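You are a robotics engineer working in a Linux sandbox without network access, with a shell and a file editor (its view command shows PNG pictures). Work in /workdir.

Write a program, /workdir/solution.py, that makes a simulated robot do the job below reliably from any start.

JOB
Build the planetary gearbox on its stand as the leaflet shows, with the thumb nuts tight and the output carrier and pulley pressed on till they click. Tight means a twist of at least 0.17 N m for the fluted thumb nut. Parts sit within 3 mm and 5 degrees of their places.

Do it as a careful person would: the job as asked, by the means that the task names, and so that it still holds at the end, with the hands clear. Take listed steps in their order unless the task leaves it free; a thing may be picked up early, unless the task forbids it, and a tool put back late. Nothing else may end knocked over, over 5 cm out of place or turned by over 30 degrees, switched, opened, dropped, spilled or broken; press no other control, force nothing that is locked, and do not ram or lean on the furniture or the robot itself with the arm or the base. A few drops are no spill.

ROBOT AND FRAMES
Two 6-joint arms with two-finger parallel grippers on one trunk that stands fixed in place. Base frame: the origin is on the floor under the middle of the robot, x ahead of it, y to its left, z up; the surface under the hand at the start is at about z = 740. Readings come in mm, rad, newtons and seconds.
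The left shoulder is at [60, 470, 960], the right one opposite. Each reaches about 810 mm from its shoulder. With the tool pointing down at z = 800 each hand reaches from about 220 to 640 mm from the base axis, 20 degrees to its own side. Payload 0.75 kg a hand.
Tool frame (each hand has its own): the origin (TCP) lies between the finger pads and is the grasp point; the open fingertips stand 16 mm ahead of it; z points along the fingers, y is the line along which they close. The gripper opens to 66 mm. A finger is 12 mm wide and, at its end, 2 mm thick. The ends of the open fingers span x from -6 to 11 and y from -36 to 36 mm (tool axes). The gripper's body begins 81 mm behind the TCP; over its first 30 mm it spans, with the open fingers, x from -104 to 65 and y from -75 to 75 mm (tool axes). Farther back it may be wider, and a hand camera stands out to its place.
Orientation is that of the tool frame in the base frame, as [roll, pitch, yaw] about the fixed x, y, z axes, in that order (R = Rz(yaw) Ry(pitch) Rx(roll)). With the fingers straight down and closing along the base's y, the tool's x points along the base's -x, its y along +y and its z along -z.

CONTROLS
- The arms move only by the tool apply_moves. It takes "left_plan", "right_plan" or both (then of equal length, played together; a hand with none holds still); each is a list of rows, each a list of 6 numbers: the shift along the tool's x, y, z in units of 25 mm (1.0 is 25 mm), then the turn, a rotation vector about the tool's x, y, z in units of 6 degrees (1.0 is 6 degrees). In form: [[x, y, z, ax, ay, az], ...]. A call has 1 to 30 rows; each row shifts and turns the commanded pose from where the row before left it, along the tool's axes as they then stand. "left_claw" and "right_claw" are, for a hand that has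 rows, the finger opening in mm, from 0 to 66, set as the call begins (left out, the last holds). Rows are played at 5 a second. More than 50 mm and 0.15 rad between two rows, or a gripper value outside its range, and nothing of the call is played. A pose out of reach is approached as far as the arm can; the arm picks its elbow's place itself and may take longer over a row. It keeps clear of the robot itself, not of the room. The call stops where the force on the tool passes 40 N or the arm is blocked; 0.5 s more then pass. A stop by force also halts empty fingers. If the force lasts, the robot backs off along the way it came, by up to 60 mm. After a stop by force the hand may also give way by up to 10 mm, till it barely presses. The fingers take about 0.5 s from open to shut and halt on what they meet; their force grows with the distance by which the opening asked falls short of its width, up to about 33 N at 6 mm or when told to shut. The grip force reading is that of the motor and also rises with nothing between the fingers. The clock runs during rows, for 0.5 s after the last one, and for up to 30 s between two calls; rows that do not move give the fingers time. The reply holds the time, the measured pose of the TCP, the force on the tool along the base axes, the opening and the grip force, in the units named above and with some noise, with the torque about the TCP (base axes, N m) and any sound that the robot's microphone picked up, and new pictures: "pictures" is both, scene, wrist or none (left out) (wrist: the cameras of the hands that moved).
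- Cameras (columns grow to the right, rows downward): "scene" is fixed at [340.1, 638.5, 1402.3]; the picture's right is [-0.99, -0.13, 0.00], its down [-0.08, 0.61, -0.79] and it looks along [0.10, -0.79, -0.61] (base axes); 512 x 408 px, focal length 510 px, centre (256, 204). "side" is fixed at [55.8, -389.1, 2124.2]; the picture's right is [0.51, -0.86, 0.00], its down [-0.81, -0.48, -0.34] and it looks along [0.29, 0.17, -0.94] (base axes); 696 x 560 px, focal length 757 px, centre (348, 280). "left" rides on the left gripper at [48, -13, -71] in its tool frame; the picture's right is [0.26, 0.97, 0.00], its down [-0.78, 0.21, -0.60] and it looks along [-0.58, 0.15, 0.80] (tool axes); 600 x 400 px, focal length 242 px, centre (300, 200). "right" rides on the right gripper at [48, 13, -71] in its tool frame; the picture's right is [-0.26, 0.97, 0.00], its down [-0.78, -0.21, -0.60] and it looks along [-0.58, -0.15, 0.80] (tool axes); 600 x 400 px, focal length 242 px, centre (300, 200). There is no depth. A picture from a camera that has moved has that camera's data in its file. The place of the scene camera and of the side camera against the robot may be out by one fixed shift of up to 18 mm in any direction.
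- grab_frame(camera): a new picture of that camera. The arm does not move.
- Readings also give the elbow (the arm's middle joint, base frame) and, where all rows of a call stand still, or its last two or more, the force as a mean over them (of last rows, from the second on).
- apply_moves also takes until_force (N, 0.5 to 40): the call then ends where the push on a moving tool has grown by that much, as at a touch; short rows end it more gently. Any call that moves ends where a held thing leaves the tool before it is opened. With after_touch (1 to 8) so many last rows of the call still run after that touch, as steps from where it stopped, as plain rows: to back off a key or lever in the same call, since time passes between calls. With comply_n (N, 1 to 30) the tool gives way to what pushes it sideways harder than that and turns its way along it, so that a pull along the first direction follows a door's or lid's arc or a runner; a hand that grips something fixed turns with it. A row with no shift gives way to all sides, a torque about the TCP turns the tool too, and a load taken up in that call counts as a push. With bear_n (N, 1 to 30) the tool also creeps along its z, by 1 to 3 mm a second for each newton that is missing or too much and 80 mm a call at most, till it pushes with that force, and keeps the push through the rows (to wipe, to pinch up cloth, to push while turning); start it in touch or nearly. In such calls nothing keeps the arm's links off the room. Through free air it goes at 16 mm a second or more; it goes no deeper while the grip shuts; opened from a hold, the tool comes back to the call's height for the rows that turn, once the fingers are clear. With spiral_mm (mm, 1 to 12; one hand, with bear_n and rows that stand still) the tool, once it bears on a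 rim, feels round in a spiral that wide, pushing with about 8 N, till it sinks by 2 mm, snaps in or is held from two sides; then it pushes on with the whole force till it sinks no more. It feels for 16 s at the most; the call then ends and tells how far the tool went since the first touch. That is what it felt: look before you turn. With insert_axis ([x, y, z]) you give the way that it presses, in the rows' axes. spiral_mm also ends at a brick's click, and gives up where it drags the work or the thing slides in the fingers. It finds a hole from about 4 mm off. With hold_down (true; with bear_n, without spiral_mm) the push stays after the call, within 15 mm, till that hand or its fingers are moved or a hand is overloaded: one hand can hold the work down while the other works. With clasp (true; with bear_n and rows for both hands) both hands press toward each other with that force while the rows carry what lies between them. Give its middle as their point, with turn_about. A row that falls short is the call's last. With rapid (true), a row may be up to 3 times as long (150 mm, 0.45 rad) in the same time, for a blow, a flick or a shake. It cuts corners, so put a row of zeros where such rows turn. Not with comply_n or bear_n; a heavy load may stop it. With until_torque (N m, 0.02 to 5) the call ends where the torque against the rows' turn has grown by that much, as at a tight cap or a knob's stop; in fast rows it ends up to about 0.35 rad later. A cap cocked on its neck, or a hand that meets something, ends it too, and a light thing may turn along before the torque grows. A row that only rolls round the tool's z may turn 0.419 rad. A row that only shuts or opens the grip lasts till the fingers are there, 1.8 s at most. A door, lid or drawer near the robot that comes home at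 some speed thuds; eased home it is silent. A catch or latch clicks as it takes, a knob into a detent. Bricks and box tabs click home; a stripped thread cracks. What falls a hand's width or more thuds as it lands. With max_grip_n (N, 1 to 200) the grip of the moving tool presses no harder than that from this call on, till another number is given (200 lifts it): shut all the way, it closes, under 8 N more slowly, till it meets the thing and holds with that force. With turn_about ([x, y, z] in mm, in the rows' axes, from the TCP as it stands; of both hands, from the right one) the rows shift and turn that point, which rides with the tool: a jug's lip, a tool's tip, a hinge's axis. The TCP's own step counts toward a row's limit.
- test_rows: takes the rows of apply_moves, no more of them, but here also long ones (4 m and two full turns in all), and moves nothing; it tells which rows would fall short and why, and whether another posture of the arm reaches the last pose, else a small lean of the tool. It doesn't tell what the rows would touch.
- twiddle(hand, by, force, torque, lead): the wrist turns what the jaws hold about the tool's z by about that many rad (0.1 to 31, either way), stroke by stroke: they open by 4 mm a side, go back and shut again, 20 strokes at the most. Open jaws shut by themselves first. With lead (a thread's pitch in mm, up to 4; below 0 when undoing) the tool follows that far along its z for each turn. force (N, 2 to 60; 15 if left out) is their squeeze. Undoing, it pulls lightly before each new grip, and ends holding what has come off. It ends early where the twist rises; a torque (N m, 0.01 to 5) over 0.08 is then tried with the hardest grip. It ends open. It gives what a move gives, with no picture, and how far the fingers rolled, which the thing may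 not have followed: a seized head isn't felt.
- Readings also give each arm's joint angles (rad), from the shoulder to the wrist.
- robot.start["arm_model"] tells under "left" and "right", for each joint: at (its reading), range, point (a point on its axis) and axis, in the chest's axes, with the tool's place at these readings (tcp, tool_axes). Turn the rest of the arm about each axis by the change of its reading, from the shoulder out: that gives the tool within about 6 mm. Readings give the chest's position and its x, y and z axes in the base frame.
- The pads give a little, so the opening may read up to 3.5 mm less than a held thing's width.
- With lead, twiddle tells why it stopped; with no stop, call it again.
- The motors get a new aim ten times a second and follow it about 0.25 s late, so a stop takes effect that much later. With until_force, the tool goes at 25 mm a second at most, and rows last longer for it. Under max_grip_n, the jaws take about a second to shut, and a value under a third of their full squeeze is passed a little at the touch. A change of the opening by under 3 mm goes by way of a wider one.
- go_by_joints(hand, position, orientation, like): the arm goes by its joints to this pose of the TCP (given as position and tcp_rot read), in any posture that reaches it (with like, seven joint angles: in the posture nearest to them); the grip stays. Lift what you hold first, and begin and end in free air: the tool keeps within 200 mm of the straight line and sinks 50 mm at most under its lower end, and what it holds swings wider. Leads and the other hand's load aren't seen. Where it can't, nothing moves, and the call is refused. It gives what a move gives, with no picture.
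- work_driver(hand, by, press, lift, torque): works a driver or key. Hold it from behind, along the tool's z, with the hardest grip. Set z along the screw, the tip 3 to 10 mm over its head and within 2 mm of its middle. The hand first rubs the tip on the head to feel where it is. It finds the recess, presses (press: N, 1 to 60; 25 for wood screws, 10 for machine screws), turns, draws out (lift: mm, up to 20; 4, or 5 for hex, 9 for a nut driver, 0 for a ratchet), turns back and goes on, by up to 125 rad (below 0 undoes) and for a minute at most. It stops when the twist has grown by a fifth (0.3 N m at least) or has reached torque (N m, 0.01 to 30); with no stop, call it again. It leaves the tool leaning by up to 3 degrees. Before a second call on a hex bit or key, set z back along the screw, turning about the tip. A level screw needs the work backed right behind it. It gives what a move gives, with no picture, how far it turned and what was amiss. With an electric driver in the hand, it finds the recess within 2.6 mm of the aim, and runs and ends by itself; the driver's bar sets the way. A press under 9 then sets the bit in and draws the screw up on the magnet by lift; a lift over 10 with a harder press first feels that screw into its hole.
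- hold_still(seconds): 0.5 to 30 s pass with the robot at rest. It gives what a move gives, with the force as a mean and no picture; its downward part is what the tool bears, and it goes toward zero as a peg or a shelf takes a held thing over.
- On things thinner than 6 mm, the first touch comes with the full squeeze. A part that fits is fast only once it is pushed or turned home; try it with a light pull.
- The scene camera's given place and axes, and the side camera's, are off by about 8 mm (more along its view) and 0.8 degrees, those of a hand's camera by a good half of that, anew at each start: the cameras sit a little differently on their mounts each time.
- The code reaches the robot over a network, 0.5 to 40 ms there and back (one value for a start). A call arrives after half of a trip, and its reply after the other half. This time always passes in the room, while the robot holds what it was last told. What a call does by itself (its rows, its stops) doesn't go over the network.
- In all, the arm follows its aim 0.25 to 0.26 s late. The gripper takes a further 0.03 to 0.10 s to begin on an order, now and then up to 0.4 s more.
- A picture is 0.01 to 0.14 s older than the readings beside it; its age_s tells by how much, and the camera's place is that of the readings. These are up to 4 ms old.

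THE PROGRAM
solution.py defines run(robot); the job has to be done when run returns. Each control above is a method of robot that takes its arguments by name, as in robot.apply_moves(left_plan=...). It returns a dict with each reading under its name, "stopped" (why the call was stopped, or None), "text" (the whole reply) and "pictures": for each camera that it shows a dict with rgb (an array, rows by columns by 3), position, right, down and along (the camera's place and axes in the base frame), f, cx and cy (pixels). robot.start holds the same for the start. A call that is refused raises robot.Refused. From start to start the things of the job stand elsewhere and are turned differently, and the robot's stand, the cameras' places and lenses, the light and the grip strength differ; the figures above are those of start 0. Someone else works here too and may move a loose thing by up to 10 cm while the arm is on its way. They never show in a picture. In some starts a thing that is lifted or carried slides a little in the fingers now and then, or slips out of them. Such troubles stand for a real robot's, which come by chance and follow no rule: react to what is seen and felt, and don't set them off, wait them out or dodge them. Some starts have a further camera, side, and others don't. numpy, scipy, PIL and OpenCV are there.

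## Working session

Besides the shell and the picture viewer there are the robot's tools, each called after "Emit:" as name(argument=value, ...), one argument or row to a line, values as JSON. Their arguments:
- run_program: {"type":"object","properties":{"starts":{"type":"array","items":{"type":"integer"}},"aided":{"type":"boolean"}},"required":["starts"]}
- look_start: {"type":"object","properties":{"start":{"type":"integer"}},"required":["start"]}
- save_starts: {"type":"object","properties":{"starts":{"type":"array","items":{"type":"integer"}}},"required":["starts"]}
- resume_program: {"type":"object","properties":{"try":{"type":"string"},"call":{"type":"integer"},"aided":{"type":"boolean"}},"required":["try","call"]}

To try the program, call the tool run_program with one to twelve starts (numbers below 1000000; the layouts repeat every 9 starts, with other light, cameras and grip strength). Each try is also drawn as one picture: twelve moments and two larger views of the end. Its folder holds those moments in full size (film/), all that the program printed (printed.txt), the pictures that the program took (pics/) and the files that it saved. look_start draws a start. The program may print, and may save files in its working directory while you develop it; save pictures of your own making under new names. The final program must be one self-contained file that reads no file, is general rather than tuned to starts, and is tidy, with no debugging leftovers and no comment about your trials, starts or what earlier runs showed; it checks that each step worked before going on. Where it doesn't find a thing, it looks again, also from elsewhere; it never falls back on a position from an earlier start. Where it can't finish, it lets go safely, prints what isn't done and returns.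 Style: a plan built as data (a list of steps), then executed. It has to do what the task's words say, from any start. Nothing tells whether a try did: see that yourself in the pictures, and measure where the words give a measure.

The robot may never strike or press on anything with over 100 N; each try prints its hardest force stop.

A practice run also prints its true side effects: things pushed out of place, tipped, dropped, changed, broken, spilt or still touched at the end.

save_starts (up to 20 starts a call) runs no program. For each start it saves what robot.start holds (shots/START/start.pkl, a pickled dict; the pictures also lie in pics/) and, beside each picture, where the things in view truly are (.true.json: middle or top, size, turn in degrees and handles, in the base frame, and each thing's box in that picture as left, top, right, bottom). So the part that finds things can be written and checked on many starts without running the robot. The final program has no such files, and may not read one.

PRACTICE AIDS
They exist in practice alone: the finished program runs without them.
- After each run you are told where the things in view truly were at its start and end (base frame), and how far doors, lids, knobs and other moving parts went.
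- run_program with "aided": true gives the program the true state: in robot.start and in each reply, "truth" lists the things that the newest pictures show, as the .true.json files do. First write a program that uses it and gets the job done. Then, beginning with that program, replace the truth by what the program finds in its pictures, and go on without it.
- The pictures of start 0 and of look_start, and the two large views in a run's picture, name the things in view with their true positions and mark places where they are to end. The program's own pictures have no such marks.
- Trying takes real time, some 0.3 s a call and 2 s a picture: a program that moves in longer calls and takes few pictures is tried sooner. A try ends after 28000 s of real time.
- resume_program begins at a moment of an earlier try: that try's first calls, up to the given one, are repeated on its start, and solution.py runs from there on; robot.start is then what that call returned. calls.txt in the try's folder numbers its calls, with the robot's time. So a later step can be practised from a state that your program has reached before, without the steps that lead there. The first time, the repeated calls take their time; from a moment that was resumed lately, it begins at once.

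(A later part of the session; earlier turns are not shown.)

```bash
cd /workdir && wc -l src/* && cat src/10_geometry.py src/20_shapes.py src/25_parts.py
```

```text
    99 src/10_geometry.py
   156 src/20_shapes.py
    63 src/25_parts.py
   190 src/30_vision.py
    82 src/40_gripper.py
   249 src/50_arm.py
   153 src/60_map.py
   155 src/65_finding.py
   125 src/67_locating.py
   115 src/70_planner.py
   164 src/80_scout.py
   506 src/90_builder.py
  2057 total
from collections import namedtuple
from contextlib import suppress

import cv2
import numpy as np
from scipy.ndimage import distance_transform_edt, gaussian_filter, map_coordinates, maximum_filter
from scipy.spatial import ConvexHull
from scipy.spatial.transform import Rotation

UP = np.array([0.0, 0.0, 1.0])
TABLE = 740.0


# ---------------------------------------------------------------- frames

def rot_y(a):
    c, s = np.cos(a), np.sin(a)
    return np.array([[c, 0, s], [0, 1, 0], [-s, 0, c]])


def rot_z(a):
    c, s = np.cos(a), np.sin(a)
    return np.array([[c, -s, 0], [s, c, 0], [0, 0, 1]])


def frame(place=(0, 0, 0), axes=None):
    """A rigid pose as a 4 x 4 matrix."""
    T = np.eye(4)
    T[:3, 3] = place
    if axes is not None:
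        T[:3, :3] = axes
    return T


def upright(x, y, z, yaw=0.0):
    return frame((x, y, z), rot_z(yaw))


def inv(T):
    return frame(-T[:3, :3].T @ T[:3, 3], T[:3, :3].T)


def carry(T, points):
    return np.asarray(points, float) @ T[:3, :3].T + T[:3, 3]


def from_twist(v):
    """The pose of a shift (mm) and a rotation vector (rad)."""
    return frame(v[:3], cv2.Rodrigues(np.array(v[3:], float))[0])


def to_twist(T):
    return np.r_[T[:3, 3], Rotation.from_matrix(T[:3, :3]).as_rotvec()]


def adjoint(T):
    """Takes a small twist from the frame T into the frame that T is given in."""
    R = T[:3, :3]
    return np.block([[R, np.cross(T[:3, 3], R.T).T], [np.zeros((3, 3)), R]])


def shifted(T, by):
    return frame(T[:3, 3] + by, T[:3, :3])


def yaw_of(T):
    return np.arctan2(T[1, 0] - T[0, 1], T[0, 0] + T[1, 1])


def tilt_of(T):
    return np.arccos(np.clip(T[2, 2], -1, 1))


def levelled(T):
    return upright(*T[:3, 3], yaw_of(T))


def wrap(angle, period=2 * np.pi):
    return (angle + period / 2) % period - period / 2


def norm(v):
    return np.linalg.norm(v, axis=-1)


def unit(v):
    return v / np.maximum(norm(v), 1e-9)[..., None]


def turn_between(a, b):
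    """The least rotation that takes one direction to another."""
    return cv2.Rodrigues(unit(np.cross(a, b)) * np.arccos(np.clip(a @ b, -1, 1)))[0]


def variances(*spreads):
    return np.diag(np.square(spreads))


rad, deg = np.radians, np.degrees


# ---------------------------------------------------------------- shapes
# An outline is a function of x, y that is negative inside; a part is a stack of extruded outlines.

def disc(r, x0=0.0, y0=0.0):
    return lambda x, y: np.hypot(x - x0, y - y0) - r


def plate(half_x, half_y, corner=0.0, x0=0.0):
    def outline(x, y):
        a, b = abs(x - x0) - half_x + corner, abs(y) - half_y + corner
        return np.hypot(np.maximum(a, 0), np.maximum(b, 0)) + np.minimum(np.maximum(a, b), 0) - corner
    return outline


def turned(outline, angle):
    c, s = np.cos(angle), np.sin(angle)
    return lambda x, y: outline(c * x + s * y, c * y - s * x)


def join(*outlines):
    return lambda x, y: np.min([o(x, y) for o in outlines], 0)


def both(*outlines):
    return lambda x, y: np.max([o(x, y) for o in outlines], 0)


def cut(outline, *holes):
    return lambda x, y: np.maximum(outline(x, y), -join(*holes)(x, y))


def around(count, outline):
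    """So many copies of an outline that lies about the x axis."""
    def copies(x, y):
        a, r = wrap(np.arctan2(y, x), 2 * np.pi / count), np.hypot(x, y)
        return outline(r * np.cos(a), r * np.sin(a))
    return copies


def toothed(count, radii, half_widths):
    """A gear with a tooth on the x axis, from the tooth's half width at some radii."""
    def tooth(x, y):
        return np.maximum(abs(y) - np.interp(x, radii, half_widths), x - radii[-1])
    return join(disc(radii[0]), around(count, tooth))


class Shape:
    """A solid with the edges that a camera can see on it."""
    CELL = 0.2

    def __init__(self, layers, marks=(), size=30.0, turns=0, spacing=1.0):
        self.layers, self.turns, self.spacing, self.size = layers, turns, spacing, size
        self.period = 2 * np.pi / turns if turns else 0.0
        self.top = max(z1 for _, z1, _ in layers)
        axis = np.arange(-size, size + self.CELL, self.CELL)
        x, y = np.meshgrid(axis, axis, indexing="ij")
        heights = np.arange(-1, self.top + 1, self.CELL / 2) + self.CELL / 4
        self.plan, self.storeys = np.zeros(x.shape, np.uint16), np.zeros(len(heights), np.uint16)
        self.walls, rims, relief, underside = [], [], np.zeros(x.shape), np.full(x.shape, np.inf)
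        for k, (z0, z1, outline) in enumerate(layers):
            inside = outline(x, y) < 0
            self.plan[inside] |= 1 << k
            relief[inside], underside[inside] = np.maximum(relief[inside], z1), np.minimum(underside[inside], z0)
            self.storeys[(heights > z0) & (heights < z1)] |= 1 << k
            for points, normals in self.loops(outline, inside):
                self.walls.append((z0, z1, points, normals))
                rims += [self.rim(points, normals, z, True) for z in (z0, z1)]
        for z, outline in marks:
            rims += [self.rim(p, n, z, False) for p, n in self.loops(outline, outline(x, y) < 0)]
        self.rims = np.vstack(rims)
        self.relief, below = (np.stack([x, y, z], -1)[::3, ::3][relief[::3, ::3] > 0] for z in (relief, underside))
        sides = [np.c_[p, np.full(len(p), z)] for z0, z1, p, _ in self.walls for z in np.arange(z0, z1, 1.0)]
        self.cloud = np.vstack([self.relief, below, *sides])
        self.hull = self.cloud[ConvexHull(self.cloud.round(1)).vertices]
        volumes = [((self.plan >> k & 1).sum() * (z1 - z0), (z0 + z1) / 2) for k, (z0, z1, _) in enumerate(layers)]
        self.middle = UP * sum(volume * z for volume, z in volumes) / sum(volume for volume, _ in volumes)
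        self.radius = max(norm(points).max() for _, _, points, _ in self.walls)

    def loops(self, outline, inside):
        """The outline's closed curves as points with outward normals."""
        for contour in cv2.findContours(inside.astype(np.uint8), cv2.RETR_LIST, cv2.CHAIN_APPROX_NONE)[0]:
            step = max(1, min(int(self.spacing / self.CELL), len(contour) // 20))
            p = contour[::step, 0, ::-1] * self.CELL - self.size
            for _ in range(3):
                g = np.stack([outline(*(p + d).T) - outline(*(p - d).T) for d in 0.02 * np.eye(2)], 1) / 0.04
                p = p - g * (outline(*p.T) / np.maximum(norm(g) ** 2, 0.3))[:, None]
            yield p, g / np.maximum(norm(g), 1e-6)[:, None]

    def rim(self, points, normals, z, creases_only):
        """Rows of point, tangent and the direction into free air, along a level edge."""
        P, N = np.c_[points, np.full(len(points), z)], np.c_[normals, np.zeros(len(points))]
        sides = np.stack([a * N + b * UP for a in (-1, 1) for b in (-1, 1)])
        free = ~self.solid(P + 0.3 * sides)
        out = (sides * free[..., None]).sum(0)
        keep = (free.sum(0) % 2 == 1) if creases_only else norm(out) > 0
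        return np.c_[P, np.cross(UP, N), out / np.maximum(norm(out), 1e-6)[:, None]][keep]

    def solid(self, p):
        i = np.clip(((p[..., :2] + self.size) / self.CELL + 0.5).astype(np.int32), 0, len(self.plan) - 1)
        k = np.clip(((p[..., 2] + 1) * (2 / self.CELL)).astype(np.int32), 0, len(self.storeys) - 1)
        return (self.plan[i[..., 0], i[..., 1]] & self.storeys[k]) > 0

    def depth(self, down):
        """How far the shape reaches below its middle, with this direction (or these) of its own frame downward."""
        return (down @ (self.hull - self.middle).T).max(-1)

    def topple(self, down):
        """The direction that ends up downward, when the shape is let go on a flat table."""
        for step in np.geomspace(0.04, 0.002, 150):
            foot = self.hull[(down @ self.hull.T).argmax(-1)] - self.middle
            lever = foot - down * (foot * down).sum(-1, keepdims=True)
            down = unit(down - step * unit(lever))
        return down

    def rested(self, T):
        """The pose in which the shape comes to rest on the table, from T."""
        down = self.topple(-T[2, :3])
        R = T[:3, :3] @ turn_between(down, -T[2, :3])
        return frame(np.r_[carry(T, self.middle)[:2], TABLE + self.depth(down)] - R @ self.middle, R)

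    def edges(self, eye):
        """The level edges, and the upright ones that bound the walls as seen from the eye."""
        rows = [self.rims]
        for z0, z1, p, n in self.walls:
            facing = ((eye[:2] - p) * n).sum(1)
            heights = np.arange(z0 + 0.6, z1 - 0.3, self.spacing)
            for i in np.flatnonzero(facing * np.roll(facing, 1) < 0):
                j = i - 1
                w = facing[j] / (facing[j] - facing[i])
                at, out = p[j] + w * (p[i] - p[j]), n[j] + w * (n[i] - n[j])
                if n[i] @ n[j] < 0.85:
                    ends = np.array([n[i], n[j]])
                    if abs(np.linalg.det(ends)) > 0.3:
                        at = np.linalg.solve(ends, [n[i] @ p[i], n[j] @ p[j]])
                edge = np.tile(np.r_[at, 0, UP, out / max(norm(out), 1e-6), 0], (len(heights), 1))
                edge[:, 2] = heights
                rows.append(edge)
        return np.vstack(rows)

    def hides(self, points, eye):
        """Which of the points (in this shape's frame) the solid hides from the eye."""
        ray = eye - points
        length = norm(ray)
        ray = ray / length[:, None] + 1e-9
        r = self.radius + 0.5
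        a, b = (np.array([-r, -r, 0]) - points) / ray, (np.array([r, r, self.top]) - points) / ray
        enter, leave = np.maximum(np.minimum(a, b).max(1), 0), np.minimum(np.maximum(a, b).min(1), length)
        hidden, near = np.zeros(len(points), bool), np.flatnonzero(leave > enter)
        if len(near):
            steps = np.linspace(0, 1, int(min((leave - enter)[near].max() / 0.8, 90)) + 3, dtype=np.float32) ** 1.3
            t = (enter[near, None] + (leave - enter)[near, None] * steps).astype(np.float32)
            along = points[near, None].astype(np.float32) + ray[near, None].astype(np.float32) * t[..., None]
            hidden[near] = self.solid(along).any(1)
        return hidden


# ---------------------------------------------------------------- the parts, each standing on z = 0 about its own axis

STUD_CIRCLE, PIN_CIRCLE = 50.0, 24.0

# pinch, width: the height of the fingertips on the part, and its width there.
# seat, entry: the height over the table of the part's underside when it is home, and where it first meets its guide.
# clear: how far over its seat the fingers are still sure to be clear. let_go: from where it is left to slide home.
# leeway: by how much more it may seem to stand high, and yet be past the last edge that it can catch on.
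Fitting = namedtuple("Fitting", "pinch width seat entry clear let_go leeway", defaults=[0.0, 0.0, 3.2])
FITTING = {"motor": Fitting(46.0, 4.8, 6.0, 15.7),
           "ring": Fitting(16.5, 9.4, 44.0, 101.0),
           "carrier": Fitting(20.0, 6.8, 49.1, 67.5),
           "sun": Fitting(14.5, 14.6, 54.3, 67.5, clear=2.5, let_go=2.5),
           "planet": Fitting(14.5, 14.6, 54.3, 79.5, clear=4.5, let_go=4.5),
           "output": Fitting(32.0, 9.9, 73.2, 79.5),
           "bridge": Fitting(30.0, 35.6, 65.4, 102.0),
           "nut": Fitting(7.5, 23.0, 92.2, 101.0, clear=6.2, let_go=6.2, leeway=1.6),
           "bearing": Fitting(5.5, 25.5, 95.3, 123.0, clear=4.0, let_go=1.5, leeway=2.5),
           "collar": Fitting(4.0, 16.8, 103.2, 123.0),
           "pulley": Fitting(6.0, 28.0, 112.0, 123.0)}


def make_shapes():
    lugs = lambda r: around(3, disc(r, STUD_CIRCLE))
    arms = around(3, plate((STUD_CIRCLE + 8) / 2, 8, 7.99, (STUD_CIRCLE + 8) / 2))
    pins = lambda r: around(4, disc(r, PIN_CIRCLE))
    square = turned(plate(24.6, 24.6, 7.9), np.pi / 4)
    chamfered = lambda across: both(plate(21.12, 21.12), turned(plate(across, across), np.pi / 4))
    teeth = toothed(12, (9.47, 11.3, 12.0, 13.0, 13.65), (1.48, 1.37, 1.27, 0.85, 0.4))
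    inner_teeth = turned(toothed(36, (34.85, 38.57), (2.58, 0.76)), rad(5))
    housing = join(disc(44.2), arms)
    flutes = lambda x, y: np.hypot(x, y) - 11.33 - 0.6 * (1 - 2 * abs(np.sin(4 * np.arctan2(y, x))) ** 1.3)
    screws = lambda x, y: np.hypot(abs(x) - 56.3, abs(y) - 52.6) - 2.3
    tube = lambda outer, bore: cut(disc(outer), disc(bore))
    gear = lambda bore: Shape([(0, 9.8, cut(teeth, disc(bore))), (9.8, 18.6, tube(7.32, bore))],
                              size=15, turns=12, spacing=0.6)
    return {
        "stand": Shape([(0, 5.8, plate(66, 62, 10.7)), (5.8, 15.7, cut(plate(25.4, 25.4), plate(21.45, 21.45))),
                        (5.8, 43.9, lugs(7.3)), (43.9, 101, lugs(2.55))], [(5.8, screws)],
                       size=70, turns=1, spacing=1.6),
        "motor": Shape([(0, 8.9, chamfered(26.9)), (8.9, 29.6, chamfered(25.1)),
                        (29.6, 37.8, cut(chamfered(26.9), turned(around(4, disc(1.2, 21.9)), np.pi / 4))),
                        (37.8, 39.6, disc(10.9)), (39.6, 61.3, disc(2.4))],
                       [(z, chamfered(26.9)) for z in (8.9, 29.6)], size=24, turns=4),
        "ring": Shape([(0, 4.8, cut(housing, disc(11.6), lugs(3.3))), (4.8, 20.9, cut(housing, inner_teeth, lugs(3.3)))],
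                      size=60, turns=3, spacing=1.2),
        "carrier": Shape([(0, 4.9, cut(square, disc(2.55))), (4.9, 30.4, pins(3.4))], size=33, turns=4),
        "sun": gear(2.57),
        "planet": gear(3.53),
        "output": Shape([(0, 6.9, cut(square, pins(3.6))), (6.9, 49.6, disc(4.93))], size=33, turns=4),
        "bridge": Shape([(0, 19.8, cut(lugs(7.8), lugs(3.3))),
                         (19.8, 25.8, cut(join(arms, disc(17.8)), lugs(3.3), disc(6.2))),
                         (25.8, 29.9, tube(17.8, 6.2)), (29.9, 35.3, tube(17.8, 13.0))], size=60, turns=3, spacing=1.2),
        "nut": Shape([(0, 3.6, tube(7.4, 3.2)), (3.6, 14.7, cut(flutes, disc(3.2)))], [(14.7, disc(4.46))],
                     size=14, turns=8, spacing=0.6),
        "bearing": Shape([(0, 7.85, tube(12.9, 5.45))], [(z, disc(r)) for z in (0, 7.85) for r in (7.65, 10.7)],
                         size=14, spacing=0.7),
        "collar": Shape([(0, 7.3, tube(8.4, 5.25))], size=10, spacing=0.6),
        "pulley": Shape([(0, 5.2, tube(8.5, 5.1)), (5.2, 6.5, tube(14, 5.1)), (6.5, 14.7, tube(11.5, 5.1)),
                         (14.7, 15.8, tube(14, 5.1))], size=15, spacing=0.7),
    }
```

```bash
cd /workdir && cat src/30_vision.py src/40_gripper.py
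```

```text
# ---------------------------------------------------------------- fitting shapes to pictures

class View:
    """One picture from a hand's camera. Its pose (camera to world) is our latest belief."""

    def __init__(self, arm):
        picture = arm.reply["pictures"][arm.side]
        self.arm, self.q, self.gap = arm, arm.q, arm.gap
        self.rgb, self.f = picture["rgb"], picture["f"]
        self.centre = np.array([picture["cx"], picture["cy"]]) - 0.5
        axes = np.array([picture["right"], picture["down"], picture["along"]], float).T
        self.pose = frame(picture["position"], Rotation.from_matrix(axes).as_matrix())
        level = max(np.percentile(self.rgb[::4, ::4].max(2), 75), 40)
        self.tone = cv2.GaussianBlur(np.sqrt((self.rgb.astype(np.float32) + 6) / np.float32(level)), (0, 0), 0.6)
        self._strength = None

    def clear(self, points):
        """Which points (world) are in the picture and not behind a finger."""
        local = carry(inv(self.pose), points)
        keep, eye = self.inside(self.pixels(local)) & (local[:, 2] > 15), self.arm.eye()
        keep[keep] = ~fingers_hide(carry(eye, local[keep]), eye[:3, 3], self.gap)
        return keep

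    def pixels(self, in_camera):
        return self.f * in_camera[..., :2] / np.maximum(in_camera[..., 2:], 1.0) + self.centre

    def project(self, points):
        return self.pixels(carry(inv(self.pose), points))

    def on_level(self, uv, z):
        """Where the rays through these pixels meet the height z."""
        uv = np.asarray(uv, float)
        ray = np.concatenate([(uv - self.centre) / self.f, np.ones(uv.shape[:-1] + (1,))], -1) @ self.pose[:3, :3].T
        return self.pose[:3, 3] + ray * ((z - self.pose[2, 3]) / np.minimum(ray[..., 2:], -1e-3))

    def inside(self, uv, margin=3):
        return ((uv > margin) & (uv < np.array(self.rgb.shape[1::-1]) - 1 - margin)).all(-1)

    def sample(self, image, uv):
        return cv2.remap(image, uv.astype(np.float32), None, cv2.INTER_LINEAR, borderMode=cv2.BORDER_REPLICATE)

    def strength(self):
        """How much of an edge there is at each pixel, for each of eight directions of its normal."""
        if self._strength is None:
            gx, gy = (cv2.Sobel(self.tone, cv2.CV_32F, *d) / 8 for d in ((1, 0), (0, 1)))
            xx, yy, xy = (gx * gx).sum(2), (gy * gy).sum(2), (gx * gy).sum(2)
            size, angle = np.sqrt(xx + yy), np.arctan2(2 * xy, xx - yy) / 2
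            size = size * size / (size * size + 0.03 ** 2)
            maps = [size * np.cos(angle - np.float32(k * np.pi / 8)) ** 8 for k in range(8)]
            self._strength = np.stack([cv2.GaussianBlur(m, (0, 0), 1.2) - cv2.blur(m, (15, 15)) for m in maps])
        return self._strength


def visible_edges(view, shape, T, others=(), limit=700):
    """Points and tangents (world) of the edges in sight on a shape at T. others: the (shape, pose) in the way."""
    eye = view.pose[:3, 3]
    e = shape.edges(carry(inv(T), eye))
    e = e[::int(len(e) / (2.5 * limit)) + 1]
    rows = np.c_[carry(T, e[:, :3]), e[:, 3:6] @ T[:3, :3].T, e[:, 6:] @ T[:3, :3].T]
    rows = rows[view.clear(rows[:, :3])]
    for solid, pose in [(shape, T), *others]:
        back = inv(pose)
        rows = rows[~solid.hides(carry(back, rows[:, :3] + 0.4 * rows[:, 6:]), carry(back, eye))]
    return rows[:, :3], rows[:, 3:6]


def image_normals(view, local, tangents):
    along = tangents[:, :2] - local[:, :2] * tangents[:, 2:] / local[:, 2:]
    length = norm(along)
    return np.c_[-along[:, 1], along[:, 0]] / np.maximum(length, 1e-6)[:, None], length


def direction_of(normals):
    return np.round(np.arctan2(normals[:, 1], normals[:, 0]) / (np.pi / 8)).astype(int) % 8


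def best_shift(view, points, tangents, reach):
    """The shift in pixels that lays these edges best onto the picture's, and how well."""
    if len(points) < 12:
        return np.zeros(2), -1.0
    step = len(points) // 260 + 1
    back = inv(view.pose)
    local = carry(back, points[::step])
    normals, _ = image_normals(view, local, tangents[::step] @ back[:3, :3].T)
    kind = direction_of(normals)
    maps = view.strength()
    total = np.zeros((2 * reach + 1, 2 * reach + 1), np.float32)
    height, width = maps.shape[1:]
    for k, (u, v) in zip(kind, np.round(view.pixels(local)).astype(int)):
        u0, u1, v0, v1 = max(u - reach, 0), min(u + reach + 1, width), max(v - reach, 0), min(v + reach + 1, height)
        if u1 > u0 and v1 > v0:
            total[v0 - v + reach:v1 - v + reach, u0 - u + reach:u1 - u + reach] += maps[k, v0:v1, u0:u1]
    v, u = np.unravel_index(total.argmax(), total.shape)
    return np.array([u - reach, v - reach], float), float(total.max() / len(kind))


class EdgeSearch:
    """The picture's edges that lie across model edges, within some pixels of them."""

    def __init__(self, view, local, tangents, reach):
        self.view, self.origin = view, view.pixels(local)
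        self.normals, length = image_normals(view, local, tangents)
        self.weight = np.minimum(length, 1.0)
        offsets = np.arange(-reach - 1, reach + 1.01, 0.5)
        line = self.origin[:, None] + self.normals[:, None] * offsets[:, None]
        side = self.normals[:, None, ::-1] * [1, -1]
        profile = sum(view.sample(view.tone, line + s * side) for s in (-1, 0, 1)) / 3
        slope = norm(profile[:, 2:] - profile[:, :-2])
        before, here, after = slope[:, :-2], slope[:, 1:-1], slope[:, 2:]
        self.offsets = offsets[2:-2] + 0.25 * np.clip((before - after) / np.minimum(before - 2 * here + after, -1e-6), -1, 1)
        self.strength = ((here > before) & (here >= after)) * here ** 2 / (here ** 2 + 0.035 ** 2)

    def pull(self, local, blur):
        """For each point: the pixels to its edge, the trust in it, and pixels per mm of its motion."""
        now = ((self.view.pixels(local) - self.origin) * self.normals).sum(1)
        gap = self.offsets - now[:, None]
        w = self.strength * np.exp(-0.5 * (gap / blur) ** 2)
        total = w.sum(1)
        slope = np.c_[self.normals, -(self.normals * local[:, :2]).sum(1) / local[:, 2]] * self.view.f / local[:, 2:]
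        return (w * gap).sum(1) / (total + 1e-9), self.weight * total / (total + 0.25), slope


class Fit:
    """Lays edges onto those of one or more pictures by a small rigid motion, given in the pivot's frame with a prior
    covariance. sights: a view with its edge points and tangents (world), for each picture.
    Holds that motion, its information matrix, and the count and share of edge points that met an edge."""

    def __init__(self, sights, pivot, prior, start=np.zeros(6), blurs=(2.5, 1.8, 1.2, 0.9, 0.7)):
        back, motion, stiffness = inv(pivot), from_twist(start), np.linalg.inv(prior)
        sights = [(view, inv(view.pose) @ pivot, carry(back, p), t @ back[:3, :3].T) for view, p, t in sights]
        for round_, blur in enumerate(blurs):
            if round_ % 2 == 0:
                searches = [EdgeSearch(view, carry(T @ motion, p), t @ (T @ motion)[:3, :3].T, int(2.5 * blur + 1.5))
                            for view, T, p, t in sights]
            for _ in range(3):
                pulls = []
                for search, (_, to_camera, points, _) in zip(searches, sights):
                    moved = carry(motion, points)
                    gap, trust, slope = search.pull(carry(to_camera, moved), blur)
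                    slope = slope @ to_camera[:3, :3]
                    pulls.append((gap, trust, np.c_[slope, np.cross(moved - motion[:3, 3], slope)]))
                gap, trust, J = map(np.concatenate, zip(*pulls))
                w = trust * 0.5 / blur ** 2
                self.information = J.T @ (J * w[:, None])
                step = np.linalg.solve(self.information + stiffness, J.T @ (w * gap) - stiffness @ to_twist(motion))
                motion = frame(motion[:3, 3] + step[:3], from_twist(step)[:3, :3] @ motion[:3, :3])
        self.twist, self.pose = to_twist(motion), pivot @ motion
        self.count = float((trust * (abs(gap) < 0.8)).sum())
        self.share = self.count / sum(search.weight.sum() for search in searches)
        self.surprise = float(np.sqrt(self.twist @ stiffness @ self.twist))


def yaw_guesses(shape, farthest):
    """Turns about the shape's axis up to this angle, so close together that no tooth is taken for its neighbour."""
    step = min(0.13, 3 / shape.radius)
    count = int(min(farthest, shape.period / 2) / step)
    return [np.r_[np.zeros(5), step * k] for k in range(-count, count + 1)]


def match(view, shape, T, prior, others=(), guesses=(np.zeros(6),), farthest=45):
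    """The best Fit of a shape expected at T, from some first guesses of its motion. None where it is out of sight."""
    middle = np.array([0, 0, shape.top / 2])
    image = lambda twist: view.project(carry(T @ from_twist(twist), middle))
    G = np.stack([image(d) - image(-d) for d in 0.001 * np.eye(6)], 1) / 0.002
    spread = G @ prior @ G.T + np.eye(2)
    reach = int(max(3 * np.sqrt(np.linalg.eigvalsh(spread)[1]), 3))
    gain, starts = prior @ G.T @ np.linalg.inv(spread), []
    for guess in guesses:
        shift, score = best_shift(view, *visible_edges(view, shape, T @ from_twist(guess), others, 260), min(reach, farthest))
        starts.append((score, guess + gain @ shift))
    fits = []
    for _, start in sorted(starts, key=lambda s: -s[0])[:2 + len(starts) // 8]:
        for blurs in ((3.5, 2.5, 1.8, 1.2),) * (reach > 8) + ((1.8, 1.2, 0.9, 0.7),):
            back = T @ inv(T @ from_twist(start))
            points, tangents = visible_edges(view, shape, T @ from_twist(start), others)
            if len(points) < 25:
                break
            fit = Fit([(view, carry(back, points), tangents @ back[:3, :3].T)], T, prior, start, blurs)
            start = fit.twist
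        else:
            fits.append(fit)
    return max(fits, key=lambda fit: fit.share, default=None)


def agreement(views, shape, T):
    """The mean share of its edges that some pictures show of a shape at T."""
    fits = [match(view, shape, T, variances(1, 1, 1, 0.005, 0.005, 0.01), farthest=3) for view in views]
    return np.mean([fit.share if fit else 0 for fit in fits])


# ---------------------------------------------------------------- the gripper, in its tool frame

TIP = np.array([0.5, 0.0, 16.4])       # the wedge-shaped fingers pinch with their end edges
OPEN = 66.0
FINGER_EDGES = np.array([[8.47, 0.04, 16.6, -0.74, -0.17, 16.33], [-3.04, 0.17, 13.55, -25.31, 6.34, -47.68],
                         [0.83, 2.03, -2.04, -18.25, 7.22, -55.25], [1.81, 2.04, -3.16, 9.89, 6.29, -44.03],
                         [7.73, 3.55, 14.73, 18.7, 26.34, -38.87]]).reshape(-1, 2, 3)
# Each block is two level rectangles: x from, x to, y from, y to, z.
FINGER_BLOCKS = [((-2, 8.5, 0, 2.6, 16.4), (-22, 19, 5.6, 26, -38)), ((-22, 27, 5.6, 27, -38), (-30, 27, 8, 27, -81))]
BODY_BLOCKS = [((-25, 25, -75, 75, -81), (-25, 25, -75, 75, -111)), ((25, 65, -28, 28, -66), (25, 65, -28, 28, -95)),
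               ((-104, -62, -24, 24, -101), (-116, -25, -24, 24, -127)), ((-35, 35, -35, 35, -111), (-35, 35, -35, 35, -230))]


def block_skin(block, spacing):
    """Points all over a block's surface."""
    front, back = np.array(block, float)
    spans = np.maximum(front[[1, 3]] - front[[0, 2]], back[[1, 3]] - back[[0, 2]])
    counts = [int(s / spacing) + 2 for s in (*spans, front[4] - back[4])]
    a, b, c = np.meshgrid(*(np.linspace(0, 1, n) for n in counts), indexing="ij")
    skin = (a % 1 == 0) | (b % 1 == 0) | (c % 1 == 0)
    a, b, box = a[skin], b[skin], front + c[skin][:, None] * (back - front)
    return np.c_[box[:, 0] + a * (box[:, 1] - box[:, 0]), box[:, 2] + b * (box[:, 3] - box[:, 2]), box[:, 4]]


FINGER_SKIN = np.vstack([block_skin(FINGER_BLOCKS[0], 3.0), block_skin(FINGER_BLOCKS[1], 6.0)])
BODY_SKIN = np.vstack([block_skin(block, 8.0) for block in BODY_BLOCKS])
FINGER_FACES = [np.unique(ConvexHull(block_skin(block, 1000)).equations.round(4), axis=0) for block in FINGER_BLOCKS]


def both_fingers(points, gap):
    one = points + [0, gap / 2, 0]
    return np.vstack([one, one * [1, -1, 1]])


def fingers_hide(points, eye, gap, margin=0.8):
    """Which points the fingers hide from the eye, all in the tool frame."""
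    hidden = np.zeros(len(points), bool)
    for side in (1, -1):
        p, e = (np.asarray(v) * [1, side, 1] - [0, gap / 2, 0] for v in (points, eye))
        for faces in FINGER_FACES:
            closing = (p - e) @ faces[:, :3].T
            t = (margin - faces[:, 3] - faces[:, :3] @ e) / (closing + 1e-9)
            hidden |= np.where(closing < 0, t, 0).max(1) < np.minimum(np.where(closing < 0, 1, t).min(1), 1)
    return hidden


def finger_edges(gap):
    counts = (8, 40, 30, 20, 36)
    points = np.vstack([a + (b - a) * np.linspace(0.08, 0.9, n)[:, None] for (a, b), n in zip(FINGER_EDGES, counts)])
    along = FINGER_EDGES[:, 1] - FINGER_EDGES[:, 0]
    return both_fingers(points, gap), both_fingers(np.repeat(along / norm(along)[:, None], counts, 0), 0)


def find_mount(view):
    """The camera's true pose in the tool frame, from where it sees the fingers, and the share of edges found."""
    given = inv(view.arm.nominal(view.q)) @ view.pose
    points, tangents = finger_edges(view.gap)
    local = carry(inv(given), points[::2])
    normals, _ = image_normals(view, local, tangents[::2] @ given[:3, :3])
    maps = np.stack([cv2.GaussianBlur(m, (0, 0), 2.0) for m in view.strength()])
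    shifts = np.mgrid[-12:12.1:1, -12:12.1:1, -21:21.1:1.5].reshape(3, -1).T
    uv = view.pixels(local - shifts[:, None])
    u, v = np.moveaxis(np.clip(np.round(uv).astype(int), 0, np.array(maps.shape[:0:-1]) - 1), -1, 0)
    view.pose = given @ frame(shifts[(maps[direction_of(normals), v, u] * view.inside(uv)).mean(1).argmax()])
    seen = view.inside(view.project(points), 6)
    fit = Fit([(view, points[seen], tangents[seen])], view.pose, variances(4, 4, 6, 0.007, 0.007, 0.007))
    return view.pose @ inv(from_twist(fit.twist)), fit.share


def leaning(tip, heading, lean):
    """The tool pose with its TIP at this point, the fingers level with each other and pointing down and toward
    the heading. The camera is then uppermost and, at a lean of 36 degrees, looks straight down."""
    axes = rot_z(heading) @ rot_y(-lean) @ np.diag([1.0, -1.0, -1.0])
    return frame(np.asarray(tip, float) - axes @ TIP, axes)


def stance(T):
    """The tip, heading and lean of a tool pose."""
    heading = np.arctan2(T[0, 1], -T[1, 1])
    return carry(T, TIP), heading, np.arctan2(T[0, 2] * np.cos(heading) + T[1, 2] * np.sin(heading), -T[2, 2])
```

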